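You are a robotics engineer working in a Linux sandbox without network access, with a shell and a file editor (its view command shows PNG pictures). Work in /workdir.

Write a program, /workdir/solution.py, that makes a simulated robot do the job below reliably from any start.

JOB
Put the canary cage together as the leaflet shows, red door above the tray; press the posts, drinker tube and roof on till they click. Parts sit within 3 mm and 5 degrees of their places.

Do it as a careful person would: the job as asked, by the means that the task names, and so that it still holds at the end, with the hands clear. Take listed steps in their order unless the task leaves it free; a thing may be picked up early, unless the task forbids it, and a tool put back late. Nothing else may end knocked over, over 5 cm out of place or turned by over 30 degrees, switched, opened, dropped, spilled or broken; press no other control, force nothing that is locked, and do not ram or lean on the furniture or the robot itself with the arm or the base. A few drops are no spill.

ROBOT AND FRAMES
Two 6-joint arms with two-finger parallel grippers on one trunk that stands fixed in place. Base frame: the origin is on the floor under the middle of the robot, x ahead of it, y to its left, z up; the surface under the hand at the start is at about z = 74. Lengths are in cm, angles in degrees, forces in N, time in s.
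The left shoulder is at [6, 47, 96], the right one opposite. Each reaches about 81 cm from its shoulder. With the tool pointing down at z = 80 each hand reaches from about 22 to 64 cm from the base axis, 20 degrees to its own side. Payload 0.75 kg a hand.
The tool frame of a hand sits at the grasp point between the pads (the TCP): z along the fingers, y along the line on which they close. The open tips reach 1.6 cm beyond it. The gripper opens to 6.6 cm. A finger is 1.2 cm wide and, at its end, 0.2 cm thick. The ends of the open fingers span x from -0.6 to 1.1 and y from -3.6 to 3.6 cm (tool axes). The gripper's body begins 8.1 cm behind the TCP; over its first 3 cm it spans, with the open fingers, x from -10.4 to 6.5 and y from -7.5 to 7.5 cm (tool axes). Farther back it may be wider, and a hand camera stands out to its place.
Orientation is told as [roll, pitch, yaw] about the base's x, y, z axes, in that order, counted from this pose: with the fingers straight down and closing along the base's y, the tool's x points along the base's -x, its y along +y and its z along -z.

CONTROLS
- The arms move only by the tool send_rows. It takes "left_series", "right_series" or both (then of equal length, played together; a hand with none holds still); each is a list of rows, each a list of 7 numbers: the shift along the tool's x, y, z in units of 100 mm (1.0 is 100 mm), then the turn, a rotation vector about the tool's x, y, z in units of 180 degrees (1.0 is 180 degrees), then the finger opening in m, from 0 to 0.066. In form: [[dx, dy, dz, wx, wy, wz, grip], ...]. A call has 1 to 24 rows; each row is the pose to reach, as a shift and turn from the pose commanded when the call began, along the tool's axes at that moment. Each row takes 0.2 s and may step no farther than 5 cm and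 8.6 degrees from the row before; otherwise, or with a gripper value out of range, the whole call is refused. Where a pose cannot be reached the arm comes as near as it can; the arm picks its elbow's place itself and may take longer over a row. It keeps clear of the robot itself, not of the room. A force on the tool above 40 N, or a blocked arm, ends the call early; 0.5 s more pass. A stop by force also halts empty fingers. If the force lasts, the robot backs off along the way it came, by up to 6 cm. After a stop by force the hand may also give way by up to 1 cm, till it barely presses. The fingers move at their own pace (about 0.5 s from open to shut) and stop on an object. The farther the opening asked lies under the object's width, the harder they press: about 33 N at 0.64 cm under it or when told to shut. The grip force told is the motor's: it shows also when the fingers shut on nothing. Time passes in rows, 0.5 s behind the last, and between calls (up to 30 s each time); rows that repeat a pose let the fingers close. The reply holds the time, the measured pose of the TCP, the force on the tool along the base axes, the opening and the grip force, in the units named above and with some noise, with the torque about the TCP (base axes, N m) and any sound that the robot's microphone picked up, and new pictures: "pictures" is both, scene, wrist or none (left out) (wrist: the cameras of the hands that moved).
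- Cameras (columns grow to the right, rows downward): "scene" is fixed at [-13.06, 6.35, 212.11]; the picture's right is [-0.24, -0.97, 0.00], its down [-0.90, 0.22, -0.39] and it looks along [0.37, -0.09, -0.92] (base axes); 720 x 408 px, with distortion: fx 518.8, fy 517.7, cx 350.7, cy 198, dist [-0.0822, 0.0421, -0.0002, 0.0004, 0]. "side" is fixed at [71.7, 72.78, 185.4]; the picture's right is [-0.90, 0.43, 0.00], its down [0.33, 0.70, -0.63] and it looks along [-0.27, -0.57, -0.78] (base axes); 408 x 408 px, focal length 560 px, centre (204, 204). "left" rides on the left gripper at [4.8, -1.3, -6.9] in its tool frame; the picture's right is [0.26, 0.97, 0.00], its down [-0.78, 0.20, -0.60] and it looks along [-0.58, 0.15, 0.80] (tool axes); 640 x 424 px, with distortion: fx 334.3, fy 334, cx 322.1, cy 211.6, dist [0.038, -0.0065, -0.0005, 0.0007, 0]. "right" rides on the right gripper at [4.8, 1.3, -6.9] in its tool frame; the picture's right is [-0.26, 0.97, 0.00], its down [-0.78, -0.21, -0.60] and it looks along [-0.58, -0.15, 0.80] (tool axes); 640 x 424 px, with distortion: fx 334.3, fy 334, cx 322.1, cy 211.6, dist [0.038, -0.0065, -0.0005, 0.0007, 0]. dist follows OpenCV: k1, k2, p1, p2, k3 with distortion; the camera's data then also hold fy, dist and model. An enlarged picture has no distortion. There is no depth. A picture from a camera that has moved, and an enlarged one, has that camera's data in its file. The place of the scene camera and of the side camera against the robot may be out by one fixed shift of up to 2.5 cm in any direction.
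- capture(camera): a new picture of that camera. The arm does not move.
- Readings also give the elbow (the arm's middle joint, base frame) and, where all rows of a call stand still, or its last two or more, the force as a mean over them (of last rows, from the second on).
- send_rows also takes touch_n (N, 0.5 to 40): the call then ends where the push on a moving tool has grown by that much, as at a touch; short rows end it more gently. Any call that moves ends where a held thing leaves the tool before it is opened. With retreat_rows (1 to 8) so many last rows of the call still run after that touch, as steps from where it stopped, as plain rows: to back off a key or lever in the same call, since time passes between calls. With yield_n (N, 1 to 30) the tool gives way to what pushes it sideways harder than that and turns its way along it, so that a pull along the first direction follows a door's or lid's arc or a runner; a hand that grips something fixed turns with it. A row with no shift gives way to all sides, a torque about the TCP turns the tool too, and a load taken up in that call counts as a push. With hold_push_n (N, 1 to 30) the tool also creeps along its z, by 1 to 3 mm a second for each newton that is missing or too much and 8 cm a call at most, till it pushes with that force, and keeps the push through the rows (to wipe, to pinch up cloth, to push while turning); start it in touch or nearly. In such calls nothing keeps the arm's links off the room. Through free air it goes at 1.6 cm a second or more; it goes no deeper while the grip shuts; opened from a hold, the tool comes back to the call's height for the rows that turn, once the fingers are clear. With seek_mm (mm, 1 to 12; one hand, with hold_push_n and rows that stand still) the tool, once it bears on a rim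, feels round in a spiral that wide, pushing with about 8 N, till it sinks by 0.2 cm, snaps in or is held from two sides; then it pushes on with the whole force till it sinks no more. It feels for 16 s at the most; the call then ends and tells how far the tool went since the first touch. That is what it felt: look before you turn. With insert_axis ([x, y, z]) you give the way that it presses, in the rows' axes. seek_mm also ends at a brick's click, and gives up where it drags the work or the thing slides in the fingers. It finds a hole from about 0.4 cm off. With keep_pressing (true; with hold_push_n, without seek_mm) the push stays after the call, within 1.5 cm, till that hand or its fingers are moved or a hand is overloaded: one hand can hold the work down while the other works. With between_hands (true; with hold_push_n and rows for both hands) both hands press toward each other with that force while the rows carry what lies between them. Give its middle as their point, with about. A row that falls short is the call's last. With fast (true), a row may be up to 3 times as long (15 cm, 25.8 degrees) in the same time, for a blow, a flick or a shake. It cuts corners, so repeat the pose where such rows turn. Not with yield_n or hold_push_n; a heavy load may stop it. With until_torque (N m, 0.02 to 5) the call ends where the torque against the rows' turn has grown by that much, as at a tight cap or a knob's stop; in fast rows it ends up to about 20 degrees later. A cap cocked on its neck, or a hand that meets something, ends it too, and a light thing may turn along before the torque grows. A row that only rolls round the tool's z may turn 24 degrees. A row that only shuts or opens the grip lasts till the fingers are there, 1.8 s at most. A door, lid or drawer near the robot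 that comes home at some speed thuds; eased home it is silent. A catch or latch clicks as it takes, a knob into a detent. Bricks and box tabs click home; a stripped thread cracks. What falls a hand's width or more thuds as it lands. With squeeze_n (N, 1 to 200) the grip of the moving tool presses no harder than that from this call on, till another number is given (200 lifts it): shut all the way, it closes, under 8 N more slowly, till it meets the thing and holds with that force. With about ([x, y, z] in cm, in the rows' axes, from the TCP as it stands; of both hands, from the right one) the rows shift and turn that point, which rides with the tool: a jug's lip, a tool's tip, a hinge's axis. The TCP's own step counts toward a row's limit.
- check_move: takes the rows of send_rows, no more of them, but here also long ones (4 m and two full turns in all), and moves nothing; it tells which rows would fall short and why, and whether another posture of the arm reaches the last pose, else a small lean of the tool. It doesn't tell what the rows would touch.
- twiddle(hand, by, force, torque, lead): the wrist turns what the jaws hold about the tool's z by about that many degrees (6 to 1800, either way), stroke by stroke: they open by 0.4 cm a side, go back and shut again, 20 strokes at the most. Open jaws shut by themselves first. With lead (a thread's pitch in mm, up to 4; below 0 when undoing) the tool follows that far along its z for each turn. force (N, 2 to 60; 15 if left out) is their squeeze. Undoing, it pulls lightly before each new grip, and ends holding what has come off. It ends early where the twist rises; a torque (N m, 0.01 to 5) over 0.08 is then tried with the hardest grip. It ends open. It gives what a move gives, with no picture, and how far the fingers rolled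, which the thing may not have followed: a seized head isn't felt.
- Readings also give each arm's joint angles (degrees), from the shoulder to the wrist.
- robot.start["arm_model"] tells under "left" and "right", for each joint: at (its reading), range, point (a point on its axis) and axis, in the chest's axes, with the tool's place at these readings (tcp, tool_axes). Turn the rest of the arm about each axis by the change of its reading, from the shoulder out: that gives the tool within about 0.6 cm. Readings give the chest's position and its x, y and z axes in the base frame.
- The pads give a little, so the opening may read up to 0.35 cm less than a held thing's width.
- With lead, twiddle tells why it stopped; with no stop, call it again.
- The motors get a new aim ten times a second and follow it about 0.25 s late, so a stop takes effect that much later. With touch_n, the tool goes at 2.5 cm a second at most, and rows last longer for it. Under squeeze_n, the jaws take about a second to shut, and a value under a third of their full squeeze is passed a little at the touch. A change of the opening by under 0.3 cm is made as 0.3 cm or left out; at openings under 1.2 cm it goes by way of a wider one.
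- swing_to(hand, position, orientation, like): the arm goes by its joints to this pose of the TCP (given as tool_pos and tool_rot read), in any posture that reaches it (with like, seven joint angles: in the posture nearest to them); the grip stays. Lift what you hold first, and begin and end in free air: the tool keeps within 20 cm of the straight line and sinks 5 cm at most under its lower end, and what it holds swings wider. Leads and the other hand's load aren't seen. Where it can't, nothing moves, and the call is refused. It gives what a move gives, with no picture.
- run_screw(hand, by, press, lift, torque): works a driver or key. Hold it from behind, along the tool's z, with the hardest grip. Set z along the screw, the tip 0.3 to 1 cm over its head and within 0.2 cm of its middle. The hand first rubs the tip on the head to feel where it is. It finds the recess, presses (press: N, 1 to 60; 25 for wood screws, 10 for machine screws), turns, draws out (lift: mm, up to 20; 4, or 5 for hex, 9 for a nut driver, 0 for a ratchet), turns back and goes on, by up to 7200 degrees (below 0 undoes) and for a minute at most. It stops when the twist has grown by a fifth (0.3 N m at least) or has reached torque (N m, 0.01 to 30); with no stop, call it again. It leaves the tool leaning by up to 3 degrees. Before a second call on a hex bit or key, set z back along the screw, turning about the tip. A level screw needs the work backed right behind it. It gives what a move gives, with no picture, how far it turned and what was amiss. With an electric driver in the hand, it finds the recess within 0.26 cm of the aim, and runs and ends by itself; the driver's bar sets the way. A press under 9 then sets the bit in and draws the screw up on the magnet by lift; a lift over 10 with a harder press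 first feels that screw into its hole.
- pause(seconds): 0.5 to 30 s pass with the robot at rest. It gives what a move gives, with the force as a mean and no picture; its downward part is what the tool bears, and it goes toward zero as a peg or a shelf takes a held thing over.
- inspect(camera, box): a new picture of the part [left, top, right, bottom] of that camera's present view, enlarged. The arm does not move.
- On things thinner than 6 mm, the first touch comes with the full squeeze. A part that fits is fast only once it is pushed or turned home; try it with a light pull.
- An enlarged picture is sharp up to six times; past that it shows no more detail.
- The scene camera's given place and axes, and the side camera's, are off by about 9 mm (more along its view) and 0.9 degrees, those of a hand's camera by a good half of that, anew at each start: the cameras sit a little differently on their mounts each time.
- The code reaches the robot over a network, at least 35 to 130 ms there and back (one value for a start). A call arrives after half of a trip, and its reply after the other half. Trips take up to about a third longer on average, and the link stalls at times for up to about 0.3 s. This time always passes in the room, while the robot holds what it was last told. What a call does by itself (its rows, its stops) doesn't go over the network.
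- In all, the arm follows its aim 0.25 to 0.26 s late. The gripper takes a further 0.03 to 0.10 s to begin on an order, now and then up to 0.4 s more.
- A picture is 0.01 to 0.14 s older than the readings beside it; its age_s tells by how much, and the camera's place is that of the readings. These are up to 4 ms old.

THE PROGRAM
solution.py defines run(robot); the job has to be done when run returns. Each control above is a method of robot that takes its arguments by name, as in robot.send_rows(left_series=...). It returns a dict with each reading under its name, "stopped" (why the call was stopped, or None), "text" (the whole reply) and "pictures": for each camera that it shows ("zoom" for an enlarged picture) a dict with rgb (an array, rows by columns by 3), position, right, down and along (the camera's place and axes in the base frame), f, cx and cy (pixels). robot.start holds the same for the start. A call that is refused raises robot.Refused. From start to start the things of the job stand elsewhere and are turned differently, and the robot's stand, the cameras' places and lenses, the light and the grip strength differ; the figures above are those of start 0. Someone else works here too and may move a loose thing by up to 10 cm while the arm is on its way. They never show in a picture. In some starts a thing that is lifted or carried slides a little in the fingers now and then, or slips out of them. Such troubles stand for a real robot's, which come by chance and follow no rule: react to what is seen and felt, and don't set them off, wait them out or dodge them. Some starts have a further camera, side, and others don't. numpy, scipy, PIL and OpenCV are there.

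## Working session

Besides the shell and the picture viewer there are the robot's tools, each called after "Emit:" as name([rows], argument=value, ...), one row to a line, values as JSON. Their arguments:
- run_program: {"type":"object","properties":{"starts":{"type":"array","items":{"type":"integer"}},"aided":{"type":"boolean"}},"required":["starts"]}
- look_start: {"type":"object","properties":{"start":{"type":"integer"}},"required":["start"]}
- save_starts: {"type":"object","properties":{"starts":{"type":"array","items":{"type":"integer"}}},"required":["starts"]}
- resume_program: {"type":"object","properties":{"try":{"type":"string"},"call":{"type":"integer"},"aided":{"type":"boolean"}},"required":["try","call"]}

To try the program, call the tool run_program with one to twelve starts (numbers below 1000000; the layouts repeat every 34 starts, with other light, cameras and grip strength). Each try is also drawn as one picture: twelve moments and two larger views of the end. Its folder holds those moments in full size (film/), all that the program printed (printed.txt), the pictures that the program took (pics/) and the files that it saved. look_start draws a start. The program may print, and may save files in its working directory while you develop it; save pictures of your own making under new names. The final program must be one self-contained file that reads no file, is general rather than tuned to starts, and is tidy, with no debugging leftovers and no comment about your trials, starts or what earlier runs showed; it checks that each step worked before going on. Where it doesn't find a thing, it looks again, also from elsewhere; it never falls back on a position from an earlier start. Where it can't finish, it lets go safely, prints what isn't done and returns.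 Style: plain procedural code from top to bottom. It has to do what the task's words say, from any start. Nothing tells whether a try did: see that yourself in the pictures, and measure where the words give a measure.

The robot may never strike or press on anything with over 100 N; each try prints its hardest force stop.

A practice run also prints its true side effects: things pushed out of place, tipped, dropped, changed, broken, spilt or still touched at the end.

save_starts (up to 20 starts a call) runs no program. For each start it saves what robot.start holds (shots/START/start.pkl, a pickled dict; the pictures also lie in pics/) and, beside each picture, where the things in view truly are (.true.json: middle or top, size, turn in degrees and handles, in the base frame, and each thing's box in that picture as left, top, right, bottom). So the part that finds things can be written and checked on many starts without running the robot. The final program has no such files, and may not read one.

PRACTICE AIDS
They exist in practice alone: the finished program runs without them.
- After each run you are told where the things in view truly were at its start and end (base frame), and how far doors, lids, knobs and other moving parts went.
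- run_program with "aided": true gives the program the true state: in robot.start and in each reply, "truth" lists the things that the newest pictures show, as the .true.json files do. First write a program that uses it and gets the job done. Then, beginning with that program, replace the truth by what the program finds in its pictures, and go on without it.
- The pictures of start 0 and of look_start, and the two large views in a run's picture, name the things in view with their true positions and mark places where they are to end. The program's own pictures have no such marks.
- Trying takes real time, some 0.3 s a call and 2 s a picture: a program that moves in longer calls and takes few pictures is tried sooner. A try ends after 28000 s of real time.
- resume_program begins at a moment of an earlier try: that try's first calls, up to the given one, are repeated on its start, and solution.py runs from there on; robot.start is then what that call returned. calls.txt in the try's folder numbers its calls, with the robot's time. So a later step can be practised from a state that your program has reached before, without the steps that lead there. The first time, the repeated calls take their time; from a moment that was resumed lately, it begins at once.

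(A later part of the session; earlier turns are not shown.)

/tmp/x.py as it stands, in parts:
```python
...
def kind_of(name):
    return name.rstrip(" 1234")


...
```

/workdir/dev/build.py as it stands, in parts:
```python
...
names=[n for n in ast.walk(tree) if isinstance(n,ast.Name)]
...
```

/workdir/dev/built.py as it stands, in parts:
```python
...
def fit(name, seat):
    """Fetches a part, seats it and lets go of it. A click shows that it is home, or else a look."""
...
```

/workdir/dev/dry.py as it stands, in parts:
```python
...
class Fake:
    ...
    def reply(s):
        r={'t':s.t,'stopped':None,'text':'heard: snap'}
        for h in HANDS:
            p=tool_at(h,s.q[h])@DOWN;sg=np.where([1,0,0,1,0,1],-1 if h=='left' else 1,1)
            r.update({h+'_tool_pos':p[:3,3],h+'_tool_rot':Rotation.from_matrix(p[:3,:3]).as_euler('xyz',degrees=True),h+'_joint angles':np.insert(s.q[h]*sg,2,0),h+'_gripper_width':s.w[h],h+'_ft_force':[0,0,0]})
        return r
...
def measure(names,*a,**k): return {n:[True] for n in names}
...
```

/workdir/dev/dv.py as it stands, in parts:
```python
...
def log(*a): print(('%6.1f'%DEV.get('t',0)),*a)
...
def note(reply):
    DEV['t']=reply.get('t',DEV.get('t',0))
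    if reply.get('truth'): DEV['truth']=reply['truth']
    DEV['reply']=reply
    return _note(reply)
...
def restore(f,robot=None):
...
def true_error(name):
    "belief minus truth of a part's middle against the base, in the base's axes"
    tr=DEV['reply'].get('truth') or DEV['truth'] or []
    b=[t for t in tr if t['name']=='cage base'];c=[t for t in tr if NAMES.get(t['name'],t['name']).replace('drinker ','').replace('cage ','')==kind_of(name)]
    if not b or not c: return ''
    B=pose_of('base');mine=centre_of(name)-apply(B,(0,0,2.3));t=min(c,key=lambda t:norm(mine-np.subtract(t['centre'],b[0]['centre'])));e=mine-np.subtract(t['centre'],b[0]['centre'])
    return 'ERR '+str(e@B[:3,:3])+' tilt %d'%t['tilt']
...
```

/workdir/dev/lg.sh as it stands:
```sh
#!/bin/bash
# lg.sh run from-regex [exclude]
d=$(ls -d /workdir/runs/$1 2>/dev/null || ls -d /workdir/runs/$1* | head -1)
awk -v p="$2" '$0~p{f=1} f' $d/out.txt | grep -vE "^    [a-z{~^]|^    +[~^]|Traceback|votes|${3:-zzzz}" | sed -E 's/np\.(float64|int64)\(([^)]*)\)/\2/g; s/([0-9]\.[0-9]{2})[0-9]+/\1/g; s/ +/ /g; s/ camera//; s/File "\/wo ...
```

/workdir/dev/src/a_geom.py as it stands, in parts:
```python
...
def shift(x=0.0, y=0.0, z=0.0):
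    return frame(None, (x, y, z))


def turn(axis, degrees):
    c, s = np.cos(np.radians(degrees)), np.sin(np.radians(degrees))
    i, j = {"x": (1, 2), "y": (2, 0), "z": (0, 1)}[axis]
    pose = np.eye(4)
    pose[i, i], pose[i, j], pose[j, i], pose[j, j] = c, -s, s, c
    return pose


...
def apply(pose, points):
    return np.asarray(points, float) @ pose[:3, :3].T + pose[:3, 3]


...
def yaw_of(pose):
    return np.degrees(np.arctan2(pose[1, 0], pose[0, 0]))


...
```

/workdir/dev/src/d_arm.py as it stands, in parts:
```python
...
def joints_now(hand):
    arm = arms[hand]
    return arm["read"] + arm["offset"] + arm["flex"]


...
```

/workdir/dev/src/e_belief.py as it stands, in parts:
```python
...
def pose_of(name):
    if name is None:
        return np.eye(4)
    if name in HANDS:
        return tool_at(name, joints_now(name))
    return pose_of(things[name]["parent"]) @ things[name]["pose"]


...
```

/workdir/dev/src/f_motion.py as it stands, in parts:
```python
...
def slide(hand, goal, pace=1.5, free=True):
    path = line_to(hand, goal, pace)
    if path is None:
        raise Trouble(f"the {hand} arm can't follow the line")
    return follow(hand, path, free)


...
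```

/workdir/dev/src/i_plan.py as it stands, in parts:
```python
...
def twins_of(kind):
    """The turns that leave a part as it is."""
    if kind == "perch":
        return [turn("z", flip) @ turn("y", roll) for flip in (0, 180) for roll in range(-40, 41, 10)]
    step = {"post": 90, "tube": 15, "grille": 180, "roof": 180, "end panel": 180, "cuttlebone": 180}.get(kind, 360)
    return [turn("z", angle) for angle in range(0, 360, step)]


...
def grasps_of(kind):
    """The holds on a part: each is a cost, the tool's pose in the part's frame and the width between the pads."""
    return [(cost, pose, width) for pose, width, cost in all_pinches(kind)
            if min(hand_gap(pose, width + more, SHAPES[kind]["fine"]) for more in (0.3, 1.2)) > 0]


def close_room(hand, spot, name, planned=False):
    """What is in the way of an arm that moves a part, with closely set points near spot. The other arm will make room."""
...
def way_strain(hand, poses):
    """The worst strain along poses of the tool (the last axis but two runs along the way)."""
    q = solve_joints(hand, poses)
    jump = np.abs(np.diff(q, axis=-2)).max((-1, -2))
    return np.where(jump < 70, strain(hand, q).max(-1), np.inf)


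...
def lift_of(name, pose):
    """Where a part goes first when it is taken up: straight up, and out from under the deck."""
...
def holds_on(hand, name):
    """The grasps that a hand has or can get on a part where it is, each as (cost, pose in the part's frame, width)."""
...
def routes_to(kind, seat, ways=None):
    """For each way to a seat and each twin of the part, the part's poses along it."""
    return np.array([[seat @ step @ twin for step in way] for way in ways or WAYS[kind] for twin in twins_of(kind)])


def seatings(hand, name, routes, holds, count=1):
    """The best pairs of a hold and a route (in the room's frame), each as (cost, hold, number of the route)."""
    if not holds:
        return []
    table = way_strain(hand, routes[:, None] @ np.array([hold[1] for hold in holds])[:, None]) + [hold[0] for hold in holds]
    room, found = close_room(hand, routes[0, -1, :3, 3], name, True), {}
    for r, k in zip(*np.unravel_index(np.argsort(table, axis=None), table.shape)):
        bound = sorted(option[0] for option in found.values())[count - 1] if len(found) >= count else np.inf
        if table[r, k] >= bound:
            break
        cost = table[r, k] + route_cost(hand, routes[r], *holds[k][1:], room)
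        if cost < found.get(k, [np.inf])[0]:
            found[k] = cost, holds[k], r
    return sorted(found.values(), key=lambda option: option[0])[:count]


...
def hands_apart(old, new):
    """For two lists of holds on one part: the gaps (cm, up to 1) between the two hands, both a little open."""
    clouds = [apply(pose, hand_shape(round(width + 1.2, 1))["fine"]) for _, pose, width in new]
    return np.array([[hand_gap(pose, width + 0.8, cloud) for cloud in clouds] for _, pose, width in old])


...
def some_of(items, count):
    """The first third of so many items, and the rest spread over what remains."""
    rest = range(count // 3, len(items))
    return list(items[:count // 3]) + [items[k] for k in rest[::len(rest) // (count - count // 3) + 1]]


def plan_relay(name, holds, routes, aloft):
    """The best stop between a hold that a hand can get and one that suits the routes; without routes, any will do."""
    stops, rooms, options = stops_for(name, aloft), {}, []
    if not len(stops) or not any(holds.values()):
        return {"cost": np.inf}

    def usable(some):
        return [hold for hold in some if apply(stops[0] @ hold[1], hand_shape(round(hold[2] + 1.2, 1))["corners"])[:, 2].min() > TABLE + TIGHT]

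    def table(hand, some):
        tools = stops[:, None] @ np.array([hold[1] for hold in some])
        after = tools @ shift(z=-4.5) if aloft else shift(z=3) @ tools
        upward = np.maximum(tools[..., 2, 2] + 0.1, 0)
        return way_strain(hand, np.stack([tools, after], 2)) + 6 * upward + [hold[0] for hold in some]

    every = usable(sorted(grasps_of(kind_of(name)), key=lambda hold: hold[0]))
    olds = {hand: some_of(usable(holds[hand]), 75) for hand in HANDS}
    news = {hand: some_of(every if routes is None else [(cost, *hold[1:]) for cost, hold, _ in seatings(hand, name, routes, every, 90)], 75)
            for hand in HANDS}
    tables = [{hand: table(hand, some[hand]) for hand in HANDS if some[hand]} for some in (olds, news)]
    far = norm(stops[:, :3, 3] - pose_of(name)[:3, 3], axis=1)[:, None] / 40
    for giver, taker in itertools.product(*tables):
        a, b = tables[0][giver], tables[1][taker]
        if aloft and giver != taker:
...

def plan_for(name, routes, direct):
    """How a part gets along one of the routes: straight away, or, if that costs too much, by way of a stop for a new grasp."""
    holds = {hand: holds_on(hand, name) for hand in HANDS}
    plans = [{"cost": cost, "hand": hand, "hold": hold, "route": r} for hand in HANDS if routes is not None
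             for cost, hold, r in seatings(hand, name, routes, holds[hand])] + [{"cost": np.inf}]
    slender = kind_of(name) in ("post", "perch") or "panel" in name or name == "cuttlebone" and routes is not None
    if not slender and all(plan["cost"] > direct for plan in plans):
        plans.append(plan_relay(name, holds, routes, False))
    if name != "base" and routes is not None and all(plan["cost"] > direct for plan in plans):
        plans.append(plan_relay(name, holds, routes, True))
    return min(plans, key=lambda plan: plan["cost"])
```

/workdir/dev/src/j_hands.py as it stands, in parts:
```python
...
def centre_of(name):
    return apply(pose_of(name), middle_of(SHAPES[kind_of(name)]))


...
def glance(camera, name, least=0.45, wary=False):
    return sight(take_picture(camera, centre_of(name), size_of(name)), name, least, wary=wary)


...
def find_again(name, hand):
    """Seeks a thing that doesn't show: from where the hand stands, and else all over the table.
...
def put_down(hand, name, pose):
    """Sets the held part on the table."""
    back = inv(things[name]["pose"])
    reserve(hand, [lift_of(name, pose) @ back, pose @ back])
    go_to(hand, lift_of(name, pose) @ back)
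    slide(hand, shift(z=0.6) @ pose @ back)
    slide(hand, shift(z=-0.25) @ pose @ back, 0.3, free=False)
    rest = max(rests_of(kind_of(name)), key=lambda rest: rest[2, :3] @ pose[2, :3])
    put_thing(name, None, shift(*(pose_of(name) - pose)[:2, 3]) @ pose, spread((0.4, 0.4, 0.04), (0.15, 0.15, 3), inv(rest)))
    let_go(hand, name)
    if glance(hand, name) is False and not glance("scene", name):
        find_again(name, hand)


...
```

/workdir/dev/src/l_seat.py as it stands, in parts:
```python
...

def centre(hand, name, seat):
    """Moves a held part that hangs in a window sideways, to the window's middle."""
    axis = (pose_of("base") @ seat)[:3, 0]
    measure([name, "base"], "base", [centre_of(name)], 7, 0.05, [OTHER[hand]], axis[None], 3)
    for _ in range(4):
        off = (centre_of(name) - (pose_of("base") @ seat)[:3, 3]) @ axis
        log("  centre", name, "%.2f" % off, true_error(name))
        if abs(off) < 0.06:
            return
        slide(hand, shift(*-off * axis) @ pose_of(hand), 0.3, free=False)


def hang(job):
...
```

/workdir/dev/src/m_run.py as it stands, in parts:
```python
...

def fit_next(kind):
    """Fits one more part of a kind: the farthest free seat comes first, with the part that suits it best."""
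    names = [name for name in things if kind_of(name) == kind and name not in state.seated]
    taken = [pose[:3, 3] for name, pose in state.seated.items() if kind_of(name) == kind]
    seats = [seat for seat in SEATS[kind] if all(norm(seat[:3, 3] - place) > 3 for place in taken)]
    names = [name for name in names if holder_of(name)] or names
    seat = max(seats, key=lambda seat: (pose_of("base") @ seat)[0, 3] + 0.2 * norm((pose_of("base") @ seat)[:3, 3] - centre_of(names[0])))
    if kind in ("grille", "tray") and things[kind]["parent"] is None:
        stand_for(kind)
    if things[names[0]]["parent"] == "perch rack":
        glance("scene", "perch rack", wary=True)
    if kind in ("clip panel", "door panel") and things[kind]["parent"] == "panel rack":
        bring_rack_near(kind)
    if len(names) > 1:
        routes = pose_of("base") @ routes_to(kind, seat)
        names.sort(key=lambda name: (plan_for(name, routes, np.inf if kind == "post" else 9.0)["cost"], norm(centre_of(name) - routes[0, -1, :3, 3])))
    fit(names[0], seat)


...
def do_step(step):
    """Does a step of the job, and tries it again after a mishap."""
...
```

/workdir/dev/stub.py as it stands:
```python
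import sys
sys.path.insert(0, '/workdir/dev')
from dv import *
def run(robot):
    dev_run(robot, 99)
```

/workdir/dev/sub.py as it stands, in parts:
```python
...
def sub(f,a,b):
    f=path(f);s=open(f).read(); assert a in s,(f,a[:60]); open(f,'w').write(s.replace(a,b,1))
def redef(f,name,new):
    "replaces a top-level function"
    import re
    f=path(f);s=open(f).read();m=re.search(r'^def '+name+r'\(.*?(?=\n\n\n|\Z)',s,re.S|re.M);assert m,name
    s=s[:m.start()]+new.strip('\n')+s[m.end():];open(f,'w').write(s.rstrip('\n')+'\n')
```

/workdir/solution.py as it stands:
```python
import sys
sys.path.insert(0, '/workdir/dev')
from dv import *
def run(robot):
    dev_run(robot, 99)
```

```bash
cd /workdir/dev; cp -r src src_bak_0240; cat sub.py; python - <<'E'
from sub import *
sub('j_hands','''    if glance(hand, name) is False and not glance("scene", name):
        find_again(name, hand)''','''    on_grille = apply(pose, SHAPES[kind_of(name)]["corners"])[:, 2].min() > TABLE + 1
    if glance(hand, name) is False and not on_grille and not glance("scene", name):
        find_again(name, hand)''')
sub('j_hands','"""Sets the held part on the table."""','"""Sets the held part on the table, or on the grille."""')
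sub('i_plan','''    room, found = close_room(hand, routes[0, -1, :3, 3], name, True), {}
''','''    table += 4 * (routes[:, -1:, 2, 2] < 0.98)
    room, found = close_room(hand, routes[0, -1, :3, 3], name, True), {}
''')
sub('i_plan','''    """The best pairs of a hold and a route (in the room's frame), each as (cost, hold, number of the route)."""''',
'''    """The best pairs of a hold and a route (in the room's frame), each as (cost, hold, number of the route).

    Routes that leave the part upright are liked better."""''')
redef('l_seat','centre','''def centre(hand, name, seat):
    """Moves a held part that hangs in a window sideways, to the window's middle; where it sticks, it is led farther."""
    axis, step = (pose_of("base") @ seat)[:3, 0], 0.0
    measure([name, "base"], "base", [centre_of(name)], 7, 0.05, [OTHER[hand]], axis[None], 3)
    for _ in range(6):
        off = (centre_of(name) - (pose_of("base") @ seat)[:3, 3]) @ axis
        log("  centre", name, "%.2f" % off, true_error(name))
        if abs(off) < 0.06:
            return
        step = np.clip(off + 0.5 * step * (step * off > 0), -0.45, 0.45)
        slide(hand, shift(*-step * axis) @ pose_of(hand), 0.3, free=False)
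''')
E
(timeout 550 python dry.py 0,5,9,13,18 16 > dry_a.txt 2>&1 &  timeout 550 python dry.py 21,23,28,14,25 16 > dry_b.txt 2>&1; wait); cat dry_a.txt dry_b.txt; for s in 0 5 9 13 18 21 23 28 14 25; do grep "plan perch" dry/$s.txt | cut -c1-150; done
```

```text
def path(f):
    if f.startswith('/'): return f
    return '/workdir/dev/'+f if f[1]!='_' else '/workdir/dev/src/'+f.replace('.py','')+'.py'
def sub(f,a,b):
    f=path(f);s=open(f).read(); assert a in s,(f,a[:60]); open(f,'w').write(s.replace(a,b,1))
def redef(f,name,new):
    "replaces a top-level function"
    import re
    f=path(f);s=open(f).read();m=re.search(r'^def '+name+r'\(.*?(?=\n\n\n|\Z)',s,re.S|re.M);assert m,name
    s=s[:m.start()]+new.strip('\n')+s[m.end():];open(f,'w').write(s.rstrip('\n')+'\n')
0 cpu 103 t 514 grips 19 []
5 cpu 105 t 485 grips 18 []
9 cpu 67 t 486 grips 18 []
13 cpu 98 t 511 grips 19 []
18 cpu 100 t 542 grips 22 []
21 cpu 83 t 498 grips 18 []
23 cpu 92 t 413 grips 17 ["13 end panel: the arms can't bring the end panel to its place"]
28 cpu 84 t 477 grips 18 []
14 cpu 105 t 493 grips 19 []
25 cpu 90 t 525 grips 21 []
 439.0 plan perch 2 {'cost': np.float64(1.1806687763221493), 'hand': 'right', 'hold': 0.9, 'route': np.int64(12)}
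 453.3 plan perch 2 {'cost': np.float64(0.33066877632241054), 'hand': 'right', 'hold': 0.0, 'route': np.int64(5)}
 477.4 plan perch 1 {'cost': np.float64(0.850000000000023), 'hand': 'right', 'hold': 0.9, 'route': np.int64(13)}
 493.5 plan perch 1 {'cost': np.float64(0.0), 'hand': 'right', 'hold': 0.0, 'route': np.int64(4)}
 414.2 plan perch 1 {'cost': np.float64(1.1806687763221493), 'hand': 'right', 'hold': 0.9, 'route': np.int64(12)}
 424.1 plan perch 1 {'cost': np.float64(0.3306687763221263), 'hand': 'right', 'hold': 0.0, 'route': np.int64(5)}
 448.0 plan perch 2 {'cost': np.float64(0.850000000000023), 'hand': 'right', 'hold': 0.9, 'route': np.int64(13)}
 463.9 plan perch 2 {'cost': np.float64(0.0), 'hand': 'right', 'hold': 0.0, 'route': np.int64(4)}
 425.4 plan perch 2 {'cost': np.float64(1.1806687763220924), 'hand': 'right', 'hold': 0.8, 'route': np.int64(12)}
 435.3 plan perch 2 {'cost': np.float64(0.3306687763221263), 'hand': 'right', 'hold': 0.0, 'route': np.int64(5)}
 456.0 plan perch 1 {'cost': np.float64(0.850000000000023), 'hand': 'right', 'hold': 0.9, 'route': np.int64(4)}
 468.5 plan perch 1 {'cost': np.float64(0.0), 'hand': 'right', 'hold': 0.0, 'route': np.int64(4)}
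 447.0 plan perch 1 {'cost': np.float64(1.28728135309796), 'hand': 'right', 'hold': 0.8, 'route': np.int64(12)}
 456.9 plan perch 1 {'cost': np.float64(0.4372813530979436), 'hand': 'right', 'hold': 0.0, 'route': np.int64(12)}
 478.0 plan perch 2 {'cost': np.float64(0.850000000000023), 'hand': 'right', 'hold': 0.9, 'route': np.int64(13)}
 493.3 plan perch 2 {'cost': np.float64(0.0), 'hand': 'right', 'hold': 0.0, 'route': np.int64(4)}
 476.2 plan perch 1 {'cost': np.float64(1.1806687763221493), 'hand': 'right', 'hold': 0.9, 'route': np.int64(5)}
 486.1 plan perch 1 {'cost': np.float64(0.33066877632218317), 'hand': 'right', 'hold': 0.0, 'route': np.int64(5)}
 509.2 plan perch 2 {'cost': np.float64(0.850000000000023), 'hand': 'right', 'hold': 0.9, 'route': np.int64(31)}
 521.1 plan perch 2 {'cost': np.float64(0.0), 'hand': 'right', 'hold': 0.0, 'route': np.int64(4)}
 423.4 plan perch 1 {'cost': np.float64(1.1806687763221493), 'hand': 'right', 'hold': 0.9, 'route': np.int64(30)}
 433.3 plan perch 1 {'cost': np.float64(0.3306687763220695), 'hand': 'right', 'hold': 0.0, 'route': np.int64(5)}
 459.2 plan perch 2 {'cost': np.float64(0.850000000000023), 'hand': 'right', 'hold': 0.9, 'route': np.int64(22)}
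 478.7 plan perch 2 {'cost': np.float64(0.0), 'hand': 'right', 'hold': 0.0, 'route': np.int64(4)}
 405.2 plan perch 1 {'cost': np.float64(2.335661797019596), 'hand': 'right', 'hold': 1.6, 'route': np.int64(5)}
 415.5 plan perch 1 {'cost': np.float64(0.6929606485464008), 'hand': 'right', 'hold': 0.0, 'route': np.int64(5)}
 439.4 plan perch 2 {'cost': np.float64(0.850000000000023), 'hand': 'right', 'hold': 0.9, 'route': np.int64(31)}
 455.5 plan perch 2 {'cost': np.float64(0.0), 'hand': 'right', 'hold': 0.0, 'route': np.int64(4)}
 420.2 plan perch 2 {'cost': np.float64(2.0220115478399707), 'hand': 'right', 'hold': 1.7, 'route': np.int64(23)}
 430.5 plan perch 2 {'cost': np.float64(0.35716256966488275), 'hand': 'right', 'hold': 0.0, 'route': np.int64(23)}
 458.4 plan perch 1 {'cost': np.float64(0.851048781494521), 'hand': 'right', 'hold': 0.9, 'route': np.int64(13)}
 476.5 plan perch 1 {'cost': np.float64(0.0010487814944988775), 'hand': 'right', 'hold': 0.0, 'route': np.int64(13)}
 462.2 plan perch 1 {'cost': np.float64(1.2932682127807378), 'hand': 'right', 'hold': 0.8, 'route': np.int64(12)}
 471.7 plan perch 1 {'cost': np.float64(0.443268212780658), 'hand': 'right', 'hold': 0.0, 'route': np.int64(12)}
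 494.0 plan perch 2 {'cost': np.float64(0.850000000000023), 'hand': 'right', 'hold': 0.9, 'route': np.int64(13)}
 505.9 plan perch 2 {'cost': np.float64(0.0), 'hand': 'right', 'hold': 0.0, 'route': np.int64(4)}
```

```bash
cd /workdir/dev; python - <<'E'
from sub import *
sub('i_plan','for roll in range(-40, 41, 10)]','for roll in range(-45, 46, 15)]')
E
grep -n "STEP 9" dry/23.txt; sed -n '/STEP 9 /,$p' dry/23.txt | grep -vE "lead|settle|seated|^  +[a-z]|^ +\^" | cut -c1-200 | head -60; ./lg.sh 034_start23 "STEP 9|step 9" "sight|lead|settle|wider|measure" | grep -E "rack|plan|STEP" | head -30
```

```text
96: 273.6 STEP 9 clip panel cpu 73
 273.6 STEP 9 clip panel cpu 73
 273.6 rack (np.float64(4.085195677833678), 10, 20)
 283.1 grip left end panel 1 width 0.40 of 0.40 off [ 0.  0.  0. -0.  0. -0.]
 288.4 plan clip panel {'cost': np.float64(0.8285461302596338), 'hand': 'left', 'hold': 0.8, 'route': np.int64(0)}
 294.7 grip left clip panel width 0.40 of 0.40 off [ 0.  0. -0. -0. -0.  0.]
 296.3 plan clip panel {'cost': np.float64(0.0), 'hand': 'left', 'hold': 0.0, 'route': np.int64(0)}
 311.0 STEP 10 door panel cpu 79
 311.0 rack (np.float64(0.32999999999999996), 0, 0)
 311.0 plan door panel {'cost': np.float64(0.32999999999999996), 'hand': 'left', 'hold': 0.3, 'route': np.int64(0)}
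 318.1 grip left door panel width 0.40 of 0.40 off [-0.  0. -0.  0.  0.  0.]
 319.7 plan door panel {'cost': np.float64(0.0), 'hand': 'left', 'hold': 0.0, 'route': np.int64(0)}
 340.6 STEP 11 rack cpu 80
 340.6 rack back (np.float64(3.472963553338603), np.float64(20.000000000000068))
 348.3 grip left end panel 1 width 0.40 of 0.40 off [-0.  0.  0. -0.  0.  0.]
 353.4 rack back (np.float64(0.3490480470050102), np.float64(1.9999995315900245))
 353.4 rack back (np.float64(0.3490480470050102), np.float64(1.9999995315900245))
 353.4 STEP 12 end panel cpu 84
 353.4 plan end panel 1 {'cost': np.float64(4.726130530758715), 'hand': 'left', 'hold': 1.0, 'stop': array([39.2,  3.3, 96. ]), 'new hold': 0.8}
 361.1 grip left end panel 1 width 0.40 of 0.40 off [-0.  0.  0. -0.  0.  0.]
 362.7 plan end panel 1 {'cost': np.float64(3.669578909880321), 'hand': 'left', 'hold': 0.0, 'stop': array([40.2,  2.7, 96. ]), 'new hold': 0.8}
 383.4 grip right end panel 1 width 0.40 of 0.40 off [ 0.  0.  0. -0.  0.  0.]
 386.5 plan end panel 1 {'cost': np.float64(0.0), 'hand': 'right', 'hold': 0.0, 'route': np.int64(1)}
 409.8 STEP 13 end panel cpu 89
 409.8 plan end panel 2 {'cost': inf}
end panel: the arms can't bring the end panel to its place; trying again
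 413.4 plan end panel 2 {'cost': inf}
end panel: the arms can't bring the end panel to its place; trying again
 413.4 plan end panel 2 {'cost': inf}
end panel: the arms can't bring the end panel to its place; trying again
 413.4 plan end panel 2 {'cost': inf}
end panel: the arms can't bring the end panel to its place; trying again
 413.4 plan end panel 2 {'cost': inf}
Traceback (most recent call last):
  File "/workdir/dev/dry.py", line 70, in <module>
  File "/workdir/dev/src/m_run.py", line 139, in do_step
  File "/workdir/dev/src/m_run.py", line 135, in do_step
  File "/workdir/dev/src/m_run.py", line 69, in fit_next
  File "/workdir/dev/src/l_seat.py", line 298, in fit
  File "/workdir/dev/src/l_seat.py", line 266, in bring
  File "/workdir/dev/src/j_hands.py", line 147, in fetch
dv.OutOfReach: the arms can't bring the end panel to its place
 488.1 STEP 9 clip panel
 488.1 rack (4.09, 10, 26)
 504.6 plan clip panel {'cost': 2.29, 'hand': 'left', 'hold': 2.3, 'route': 0}
 513.6 plan clip panel {'cost': 0.0, 'hand': 'left', 'hold': 0.0, 'route': 0}
 537.1 STEP 10 door panel
 537.1 rack (1.58, 0, 0)
 537.1 plan door panel {'cost': 1.58, 'hand': 'left', 'hold': 1.6, 'route': 0}
 554.7 plan door panel {'cost': 0.0, 'hand': 'left', 'hold': 0.0, 'route': 0}
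 579.3 STEP 11 rack
 579.3 rack back (4.54, 24.08)
 599.8 rack back (1.33, 4.36)
 599.8 rack back (1.33, 4.36)
 599.8 STEP 12 end panel
 599.8 plan end panel 1 {'cost': 4.70, 'hand': 'left', 'hold': 1.0, 'stop': array([39.2, 3.3, 96. ]), 'new hold': 0.8}
 617.2 plan end panel 1 {'cost': 3.90, 'hand': 'left', 'hold': 0.0, 'stop': array([40.2, 2.7, 96. ]), 'new hold': 0.8}
 646.9 plan end panel 1 {'cost': 0.0, 'hand': 'right', 'hold': 0.0, 'route': 1}
 681.1 STEP 13 end panel
 681.1 plan end panel 2 {'cost': 1.41, 'hand': 'left', 'hold': 1.4, 'route': 1}
 694.4 plan end panel 2 {'cost': 0.0, 'hand': 'left', 'hold': 0.0, 'route': 1}
 735.6 STEP 14 perch
 748.7 plan perch 1 {'cost': 1.44, 'hand': 'right', 'hold': 1.4, 'route': 11}
 765.9 plan perch 1 {'cost': 0.0, 'hand': 'right', 'hold': 0.0, 'route': 11}
 801.8 STEP 15 perch
 801.8 plan perch 2 {'cost': 0.85, 'hand': 'right', 'hold': 0.9, 'route': 13}
 818.7 plan perch 2 {'cost': 0.0, 'hand': 'right', 'hold': 0.0, 'route': 4}
 848.9 STEP 16 cuttlebone
 848.9 plan cuttlebone {'cost': 0.98, 'hand': 'right', 'hold': 0.6, 'route': 1}
 874.1 plan cuttlebone {'cost': 0.20, 'hand': 'right', 'hold': 0.0, 'route': 1}
 920.4 STEP 17 foot
 920.4 plan foot {'cost': 4.17, 'hand': 'right', 'hold': 0.2, 'stop': array([ 38.4, -23.1, 74. ]), 'new hold': 1.9}
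```

```bash
cd /workdir/dev; cat why.py; cat > t.py <<'E'
import dry
from dv import *
restore('dry/23_13.pkl');state.robot=dry.Fake();note(state.robot.reply())
n='end panel 2';print(pose_of(n)[:3,3],yaw_of(pose_of(n)),pose_of('base')[:3,3],yaw_of(pose_of('base')))
for h in HANDS:
    H=holds_on(h,n);print(h,len(H),[round(float(x[0]),1) for x in H[:8]], joints_now(h).round())
    costs,poses,widths=(np.array(c) for c in zip(*grasps_of('end panel')))
    s=way_strain(h,np.stack([pose_of(n)@poses,lift_of(n,pose_of(n))@poses],1));print(' strain ok',np.isfinite(s).sum())
    taken=[p[:3,3] for k,p in state.seated.items() if kind_of(k)=='end panel']
    seat=[s for s in SEATS['end panel'] if norm(s[:3,3]-taken[0])>3][0]
    routes=pose_of('base')@routes_to('end panel',seat);print(' seat',routes[0,-1,:3,3],len(seatings(h,n,routes,grasps_of('end panel'),90)))
E
python t.py
```

```text
"why.py state kind: what the planner has for a kind"
from dry import *
def why(name,routes):
    every=grasps_of(kind_of(name))
    for h in HANDS:
        H=holds_on(h,name);P=pose_of(name);G=np.array([g[1] for g in every])
        reach=(way_strain(h,np.stack([P@G,lift_of(name,P)@G],1))<np.inf).sum()
        S=seatings(h,name,routes,every,24);D=seatings(h,name,routes,H)
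        print(name,P[:3,3],h,'reach',reach,'holds',len(H),H and round(H[0][0],1),'seat grasps',len(S),S and round(S[0][0],1),'direct',D and round(D[0][0],1))
if __name__=='__main__':
    restore(sys.argv[1]);state.robot=Fake();kind=sys.argv[2]
    taken=[things[n]['pose'][:3,3] for n in things if kind_of(n)==kind and things[n]['parent']=='base']
    for seat in SEATS[kind]:
        if any(norm(seat[:3,3]-p)<3 for p in taken): continue
        print('seat',(pose_of('base')@seat)[:3,3])
        for n in things:
            if kind_of(n)==kind and things[n]['parent']!='base': why(n,pose_of('base')@routes_to(kind,seat))
[60.12  8.28 74.6 ] -92.60535091586134 [34.  4. 74.] -90.0
left 23 [0.9, 0.9, 1.2, 1.2, 1.7, 1.7, 1.7, 1.7] [-25. -55. 125.   0.  95.  -0.]
 strain ok 23
 seat [34.  14.  78.6] 48
right 0 [] [ 64.  21.  81. -14.  72.  68.]
 strain ok 0
 seat [34.  14.  78.6] 0
```

```bash
cd /workdir/dev; cat >> t.py <<'E'
h='left';H=holds_on(h,n)
print(seatings(h,n,routes,H))
table = way_strain(h, routes[:, None] @ np.array([hold[1] for hold in H])[:, None]);print(table.round(1))
def desc(g): return (g[:3,3].round(1),g[:3,2].round(2),g[:3,0].round(2))
for x in H: print('H',round(float(x[0]),1),*desc(x[1]))
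for x in seatings(h,n,routes,grasps_of('end panel'),90)[:50]: print('S',round(float(x[0]),1),x[2],*desc(x[1][1]))
for h in HANDS: print({k:(v if k=='cost' else 0) for k,v in plan_relay(n,{h:holds_on(h,n) for h in HANDS},routes,True).items()})
E
python t.py | tail -n +8 | cut -c1-170
```

```text
[]
[[inf inf inf inf inf inf inf inf inf inf inf inf inf inf inf inf inf inf inf inf inf inf inf]
 [ 0.  0.  0.  0.  0.  0.  0.  0.  0.  0.  0.  0.  0.  0.  0.  0.  0.  0.  0.  0.  0.  0.  0.]]
H 0.9 [-0.2  0.  13.6] [ 0.87  0.   -0.5 ] [-0.5   0.   -0.87]
H 0.9 [-0.3 -0.  13.3] [ 0.87  0.   -0.5 ] [0.5  0.   0.87]
H 1.2 [-1.9  0.  13.6] [ 0.87  0.   -0.5 ] [-0.5   0.   -0.87]
H 1.2 [-2.1 -0.  13.3] [ 0.87  0.   -0.5 ] [0.5  0.   0.87]
H 1.7 [-3.7  0.  13.6] [ 0.87  0.   -0.5 ] [-0.5   0.   -0.87]
H 1.7 [-3.8 -0.  13.3] [ 0.87  0.   -0.5 ] [0.5  0.   0.87]
H 1.7 [-2.1 -0.  13.4] [ 0.71  0.   -0.71] [0.71 0.   0.71]
H 1.7 [-3.8 -0.  13.4] [ 0.71  0.   -0.71] [0.71 0.   0.71]
H 1.8 [-3.6  0.  13.6] [ 0.71  0.   -0.71] [-0.71  0.   -0.71]
H 1.9 [-1.9  0.  13.6] [ 0.71  0.   -0.71] [-0.71  0.   -0.71]
H 2.0 [-0.3  0.  13.5] [ 0.97  0.   -0.26] [-0.26  0.   -0.97]
H 2.1 [-2.   0.  13.5] [ 0.97  0.   -0.26] [-0.26  0.   -0.97]
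H 2.1 [-0.3 -0.  13.2] [ 0.97  0.   -0.26] [0.26 0.   0.97]
H 2.2 [-2.1 -0.  13.2] [ 0.97  0.   -0.26] [0.26 0.   0.97]
H 2.4 [-3.8  0.  13.5] [ 0.97  0.   -0.26] [-0.26  0.   -0.97]
H 2.5 [ 1.4 -0.  13.3] [ 0.87  0.   -0.5 ] [0.5  0.   0.87]
H 2.5 [-3.8 -0.  13.2] [ 0.97  0.   -0.26] [0.26 0.   0.97]
H 2.5 [ 1.6  0.  13.6] [ 0.87  0.   -0.5 ] [-0.5   0.   -0.87]
H 2.8 [-0.3 -0.  13.4] [ 0.71  0.   -0.71] [0.71 0.   0.71]
H 3.2 [-0.1  0.  13.6] [ 0.71  0.   -0.71] [-0.71  0.   -0.71]
H 3.4 [ 1.5  0.  13.5] [ 0.97  0.   -0.26] [-0.26  0.   -0.97]
H 3.6 [ 1.4 -0.  13.2] [ 0.97  0.   -0.26] [0.26 0.   0.97]
H 5.1 [ 3.2 -0.  13.3] [ 0.87  0.   -0.5 ] [0.5  0.   0.87]
S 0.1 0 [ 0.1  0.  13.6] [ 0.  0. -1.] [-1.  0. -0.]
S 0.1 0 [-0.2 -0.  13.6] [ 0.  0. -1.] [1. 0. 0.]
S 0.2 1 [ 0.1  0.  13.6] [ 0.26  0.   -0.97] [-0.97  0.   -0.26]
S 0.2 1 [-0.2 -0.  13.6] [ 0.26  0.   -0.97] [0.97 0.   0.26]
S 0.2 0 [ 0.2  0.  13.6] [-0.26  0.   -0.97] [-0.97  0.    0.26]
S 0.2 0 [-0.1 -0.  13.6] [-0.26  0.   -0.97] [ 0.97  0.   -0.26]
S 0.3 0 [ 0.3  0.  13.5] [-0.5   0.   -0.87] [-0.87  0.    0.5 ]
S 0.3 0 [ 0.  -0.  13.6] [-0.5   0.   -0.87] [ 0.87  0.   -0.5 ]
S 0.3 1 [-0.   0.  13.6] [ 0.5   0.   -0.87] [-0.87  0.   -0.5 ]
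S 0.3 1 [-0.3 -0.  13.5] [ 0.5   0.   -0.87] [0.87 0.   0.5 ]
S 0.8 0 [ 1.9  0.  13.6] [ 0.  0. -1.] [-1.  0. -0.]
S 0.8 0 [ 1.6 -0.  13.6] [ 0.  0. -1.] [1. 0. 0.]
S 0.8 1 [-1.6  0.  13.6] [ 0.  0. -1.] [-1.  0. -0.]
S 0.8 1 [-1.9 -0.  13.6] [ 0.  0. -1.] [1. 0. 0.]
S 0.8 0 [ 2.   0.  13.6] [-0.26  0.   -0.97] [-0.97  0.    0.26]
S 0.8 0 [ 1.7 -0.  13.6] [-0.26  0.   -0.97] [ 0.97  0.   -0.26]
S 0.8 0 [-1.5  0.  13.6] [-0.26  0.   -0.97] [-0.97  0.    0.26]
S 0.8 0 [-1.8 -0.  13.6] [-0.26  0.   -0.97] [ 0.97  0.   -0.26]
S 0.8 1 [-2.  -0.  13.6] [ 0.26  0.   -0.97] [0.97 0.   0.26]
S 0.8 1 [-1.7  0.  13.6] [ 0.26  0.   -0.97] [-0.97  0.   -0.26]
S 0.8 1 [ 1.8  0.  13.6] [ 0.26  0.   -0.97] [-0.97  0.   -0.26]
S 0.8 1 [ 1.5 -0.  13.6] [ 0.26  0.   -0.97] [0.97 0.   0.26]
S 0.9 1 [ 1.5 -0.  13.5] [ 0.5   0.   -0.87] [0.87 0.   0.5 ]
S 0.9 1 [ 1.7  0.  13.6] [ 0.5   0.   -0.87] [-0.87  0.   -0.5 ]
S 0.9 0 [-1.5  0.  13.5] [-0.5   0.   -0.87] [-0.87  0.    0.5 ]
S 0.9 0 [-1.7 -0.  13.6] [-0.5   0.   -0.87] [ 0.87  0.   -0.5 ]
S 0.9 0 [-1.4  0.  13.4] [-0.71  0.   -0.71] [-0.71  0.    0.71]
S 0.9 1 [ 1.4 -0.  13.4] [ 0.71  0.   -0.71] [0.71 0.   0.71]
S 1.4 0 [-3.6 -0.  13.6] [-0.26  0.   -0.97] [ 0.97  0.   -0.26]
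S 1.4 0 [-3.3  0.  13.6] [-0.26  0.   -0.97] [-0.97  0.    0.26]
S 1.4 1 [ 3.6  0.  13.6] [ 0.26  0.   -0.97] [-0.97  0.   -0.26]
S 1.4 1 [ 3.3 -0.  13.6] [ 0.26  0.   -0.97] [0.97 0.   0.26]
S 2.1 1 [-1.8  0.  13.6] [ 0.5   0.   -0.87] [-0.87  0.   -0.5 ]
S 2.1 0 [ 1.8 -0.  13.6] [-0.5   0.   -0.87] [ 0.87  0.   -0.5 ]
S 2.2 1 [-2.  -0.  13.5] [ 0.5   0.   -0.87] [0.87 0.   0.5 ]
S 2.2 0 [ 2.   0.  13.5] [-0.5   0.   -0.87] [-0.87  0.    0.5 ]
S 2.3 1 [-3.4  0.  13.6] [ 0.  0. -1.] [-1.  0. -0.]
S 2.3 0 [ 3.4 -0.  13.6] [ 0.  0. -1.] [1. 0. 0.]
S 2.3 0 [-3.2  0.  13.5] [-0.5   0.   -0.87] [-0.87  0.    0.5 ]
S 2.3 1 [ 3.2 -0.  13.5] [ 0.5   0.   -0.87] [0.87 0.   0.5 ]
S 2.3 0 [ 3.6  0.  13.6] [ 0.  0. -1.] [-1.  0. -0.]
S 2.3 1 [-3.6 -0.  13.6] [ 0.  0. -1.] [1. 0. 0.]
S 2.3 0 [-3.5 -0.  13.6] [-0.5   0.   -0.87] [ 0.87  0.   -0.5 ]
S 2.3 1 [ 3.5  0.  13.6] [ 0.5   0.   -0.87] [-0.87  0.   -0.5 ]
S 2.8 0 [-1.6 -0.  13.6] [-0.71  0.   -0.71] [ 0.71  0.   -0.71]
S 2.8 1 [ 1.6  0.  13.6] [ 0.71  0.   -0.71] [-0.71  0.   -0.71]
S 2.9 1 [ 3.2 -0.  13.4] [ 0.71  0.   -0.71] [0.71 0.   0.71]
S 2.9 0 [-3.2  0.  13.4] [-0.71  0.   -0.71] [-0.71  0.    0.71]
{'cost': inf}
{'cost': inf}
```

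```bash
cd /workdir/dev; python - <<'E'
from sub import *
sub('i_plan','''        plans.append(plan_relay(name, holds, routes, True))
    return''','''        plans.append(plan_relay(name, holds, routes, True))
    if slender and routes is not None and all(plan["cost"] == np.inf for plan in plans):
        plans.append(plan_return(name, holds, routes))
    return''')
sub('i_plan','''def plan_for(name''','''def plan_return(name, holds, routes):
    """Plans to lend a part to the hand that can't seat it, so that the other can take it back with a better grasp."""
    for hand in HANDS:
        wanted = [option[1] for option in seatings(hand, name, routes, grasps_of(kind_of(name)), 30)]
        if wanted and holds[hand]:
            lent = some_of(grasps_of(kind_of(name)), 150)
            lent = [hold for hold, apart in zip(lent, hands_apart(lent, wanted)) if (apart > 0.8).sum() > 2]
            plan = plan_relay(name, {hand: holds[hand], OTHER[hand]: []}, None, True, lent)
            return {**plan, "cost": plan["cost"] + 15}
    return {"cost": np.inf}


def plan_for(name''')
sub('i_plan','''def plan_relay(name, holds, routes, aloft):
    """The best stop between a hold that a hand can get and one that suits the routes; without routes, any will do."""''',
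'''def plan_relay(name, holds, routes, aloft, choice=None):
    """The best stop between a hold that a hand can get and one that suits the routes; without routes, any of a choice will do."""''')
sub('i_plan','''every = usable(sorted(grasps_of(kind_of(name)), key''','''every = usable(sorted(choice or grasps_of(kind_of(name)), key''')
E
cat > t.py <<'E'
import dry
from dv import *
restore('dry/23_13.pkl');state.robot=dry.Fake();note(state.robot.reply())
do_step('end panel')
E
time python t.py | grep -vE "lead|settle" | cut -c1-180
```

```text
   0.0 plan end panel 2 {'cost': np.float64(20.445217457277607), 'hand': 'left', 'hold': 1.2, 'stop': array([41.4,  9.4, 96. ]), 'new hold': 1.6}
   8.5 grip left end panel 2 width 0.40 of 0.40 off [ 0.  0.  0.  0. -0. -0.]
  10.1 plan end panel 2 {'cost': np.float64(19.205648082147317), 'hand': 'left', 'hold': 0.0, 'stop': array([41.4,  9.4, 96. ]), 'new hold': 1.6}
  24.6 grip right end panel 2 width 0.40 of 0.40 off [ 0. -0.  0. -0.  0.  0.]
  27.7 plan end panel 2 {'cost': np.float64(2.637247991843167), 'hand': 'right', 'hold': 0.0, 'stop': array([41.4,  9.4, 96. ]), 'new hold': 0.3}
  42.0 grip left end panel 2 width 0.40 of 0.40 off [ 0.  0.  0. -0.  0.  0.]
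  45.1 plan end panel 2 {'cost': np.float64(0.0), 'hand': 'left', 'hold': 0.0, 'route': np.int64(1)}
  67.8 seated? end panel 2 [True] off 0.00 [0. 0. 0. 0. 0. 0.] ERR [ 11.3  -10.7    4.05] tilt 2
real	0m5.060s
user	0m5.506s
sys	0m0.238s
```

```bash
cd /workdir/dev; python - <<'E'
from sub import *
sub('m_run','''    if len(names) > 1:
        routes = pose_of("base") @ routes_to(kind, seat)
        names.sort(key=lambda name: (plan_for(name, routes, np.inf if kind == "post" else 9.0)["cost"], norm(centre_of(name) - routes[0, -1, :3, 3])))
    fit(names[0], seat)''','''    costs = [fitting_cost(name, seat) if len(names) > 1 else 0 for name in names]
    if kind == "end panel" and len(names) > 1:
        costs = [cost + 0.8 * fitting_cost(other, seat @ turn("z", 180) @ shift(y=20)) for cost, other in zip(costs, names[::-1])]
    fit(names[np.argmin(costs)], seat)''')
sub('m_run','''def fit_next(kind):''','''def fitting_cost(name, seat):
    routes = pose_of("base") @ routes_to(kind_of(name), seat)
    plan = plan_for(name, routes, np.inf if kind_of(name) == "post" else 9.0)
    return min(plan["cost"], 60) + 0.001 * norm(centre_of(name) - routes[0, -1, :3, 3])


def fit_next(kind):''')
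sub('m_run','''        costs = [cost + 0.8 * fitting_cost(other, seat @ turn("z", 180) @ shift(y=20)) for''','''        costs = [cost + 0.8 * fitting_cost(other, turn("z", 180) @ seat) for''')
E
(timeout 550 python dry.py 23,1,3,7,11 17 > dry_a.txt 2>&1 &  timeout 550 python dry.py 16,20,26,29,33 17 > dry_b.txt 2>&1; wait); cat dry_a.txt dry_b.txt; for s in 23 1 3 7 11 16 20 26 29 33; do echo == $s; grep -E "plan (perch|end)" dry/$s.txt | sed -E 's/np\.(float64|int64)\(([^)]*)\)/\2/g; s/([0-9]\.[0-9]{1})[0-9]+/\1/g' | awk '{printf "%s%s:%s%s:%s%s  ", $3, ($3=="end"?$5:$4), "", ($0~/stop/?"R":""), ($3=="end"?$7:$6), ($3=="perch"?$NF:"")} END {print ""}'; done
```

```text
23 cpu 81 t 594 grips 23 []
1 cpu 69 t 518 grips 20 []
3 cpu 76 t 571 grips 20 []
7 cpu 76 t 538 grips 19 []
11 cpu 105 t 562 grips 21 []
16 cpu 80 t 536 grips 20 []
20 cpu 68 t 520 grips 19 []
26 cpu 73 t 570 grips 21 []
29 cpu 96 t 586 grips 21 []
33 cpu 81 t 560 grips 20 []
== 23
end1:R:4.7,  end1:R:3.6,  end1::0.0,  end2:R:20.4,  end2:R:19.2,  end2:R:2.6,  end2::0.0,  perch1::3.1,17}  perch1::0.9,17}  perch2::0.8,10}  perch2::0.0,10}  
== 1
end1:R:4.6,  end1:R:3.6,  end1::0.0,  end2::0.1,  end2::0.0,  perch1::1.6,24}  perch1::0.2,24}  perch2::0.8,24}  perch2::0.0,3}  
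== 3
end1:R:4.5,  end1:R:3.5,  end1::0.0,  end2::0.2,  end2::0.0,  perch2::1.7,24}  perch2::0.2,24}  perch1::0.9,3}  perch1::0.0,3}  
== 7
end1:R:4.7,  end1:R:3.7,  end1::0.0,  end2::0.2,  end2::0.0,  perch1::1.6,17}  perch1::0.1,17}  perch2::0.8,24}  perch2::0.0,3}  
== 11
end1:R:4.9,  end1:R:3.8,  end1::0.0,  end2::0.1,  end2::0.0,  perch1::2.7,17}  perch1::1.1,17}  perch2::0.8,10}  perch2::0.0,3}  
== 16
end1:R:4.6,  end1:R:3.5,  end1::0.0,  end2::0.1,  end2::0.0,  perch1::1.6,17}  perch1::0.1,17}  perch2::0.8,3}  perch2::0.0,3}  
== 20
end1:R:4.6,  end1:R:3.6,  end1::0.0,  end2::0.2,  end2::0.0,  perch1::1.6,17}  perch1::0.2,17}  perch2::0.8,17}  perch2::0.0,3}  
== 26
end1:R:4.7,  end1:R:3.7,  end1::0.0,  end2::0.2,  end2::0.0,  perch1::1.6,17}  perch1::0.1,17}  perch2::0.8,3}  perch2::0.0,3}  
== 29
end1:R:4.7,  end1:R:3.6,  end1::0.0,  end2::0.2,  end2::0.0,  perch1::1.6,17}  perch1::0.1,17}  perch2::0.8,3}  perch2::0.0,3}  
== 33
end1:R:4.8,  end1:R:3.7,  end1::0.0,  end2::0.1,  end2::0.0,  perch1::3.1,17}  perch1::0.8,17}  perch2::0.8,3}  perch2::0.0,3}  
```

```bash
cd /workdir/dev; python - <<'E'
from sub import *
sub('m_run','''    costs = [fitting_cost(name, seat) if len(names) > 1 else 0 for name in names]
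    if kind == "end panel" and len(names) > 1:
        costs = [cost + 0.8 * fitting_cost(other, turn("z", 180) @ seat) for cost, other in zip(costs, names[::-1])]
    fit(names[np.argmin(costs)], seat)''','''    fit(min(names, key=lambda name: fitting_cost(name, seat)) if len(names) > 1 else names[0], seat)''')
E
timeout 500 python dry.py 2; python build.py /workdir/dev/built.py; cp stub.py ../solution.py; cat drops.json
```

```text
2 cpu 126 t 757 grips 28 []
unused top: set()
2772 lines, longest 171
{}
```

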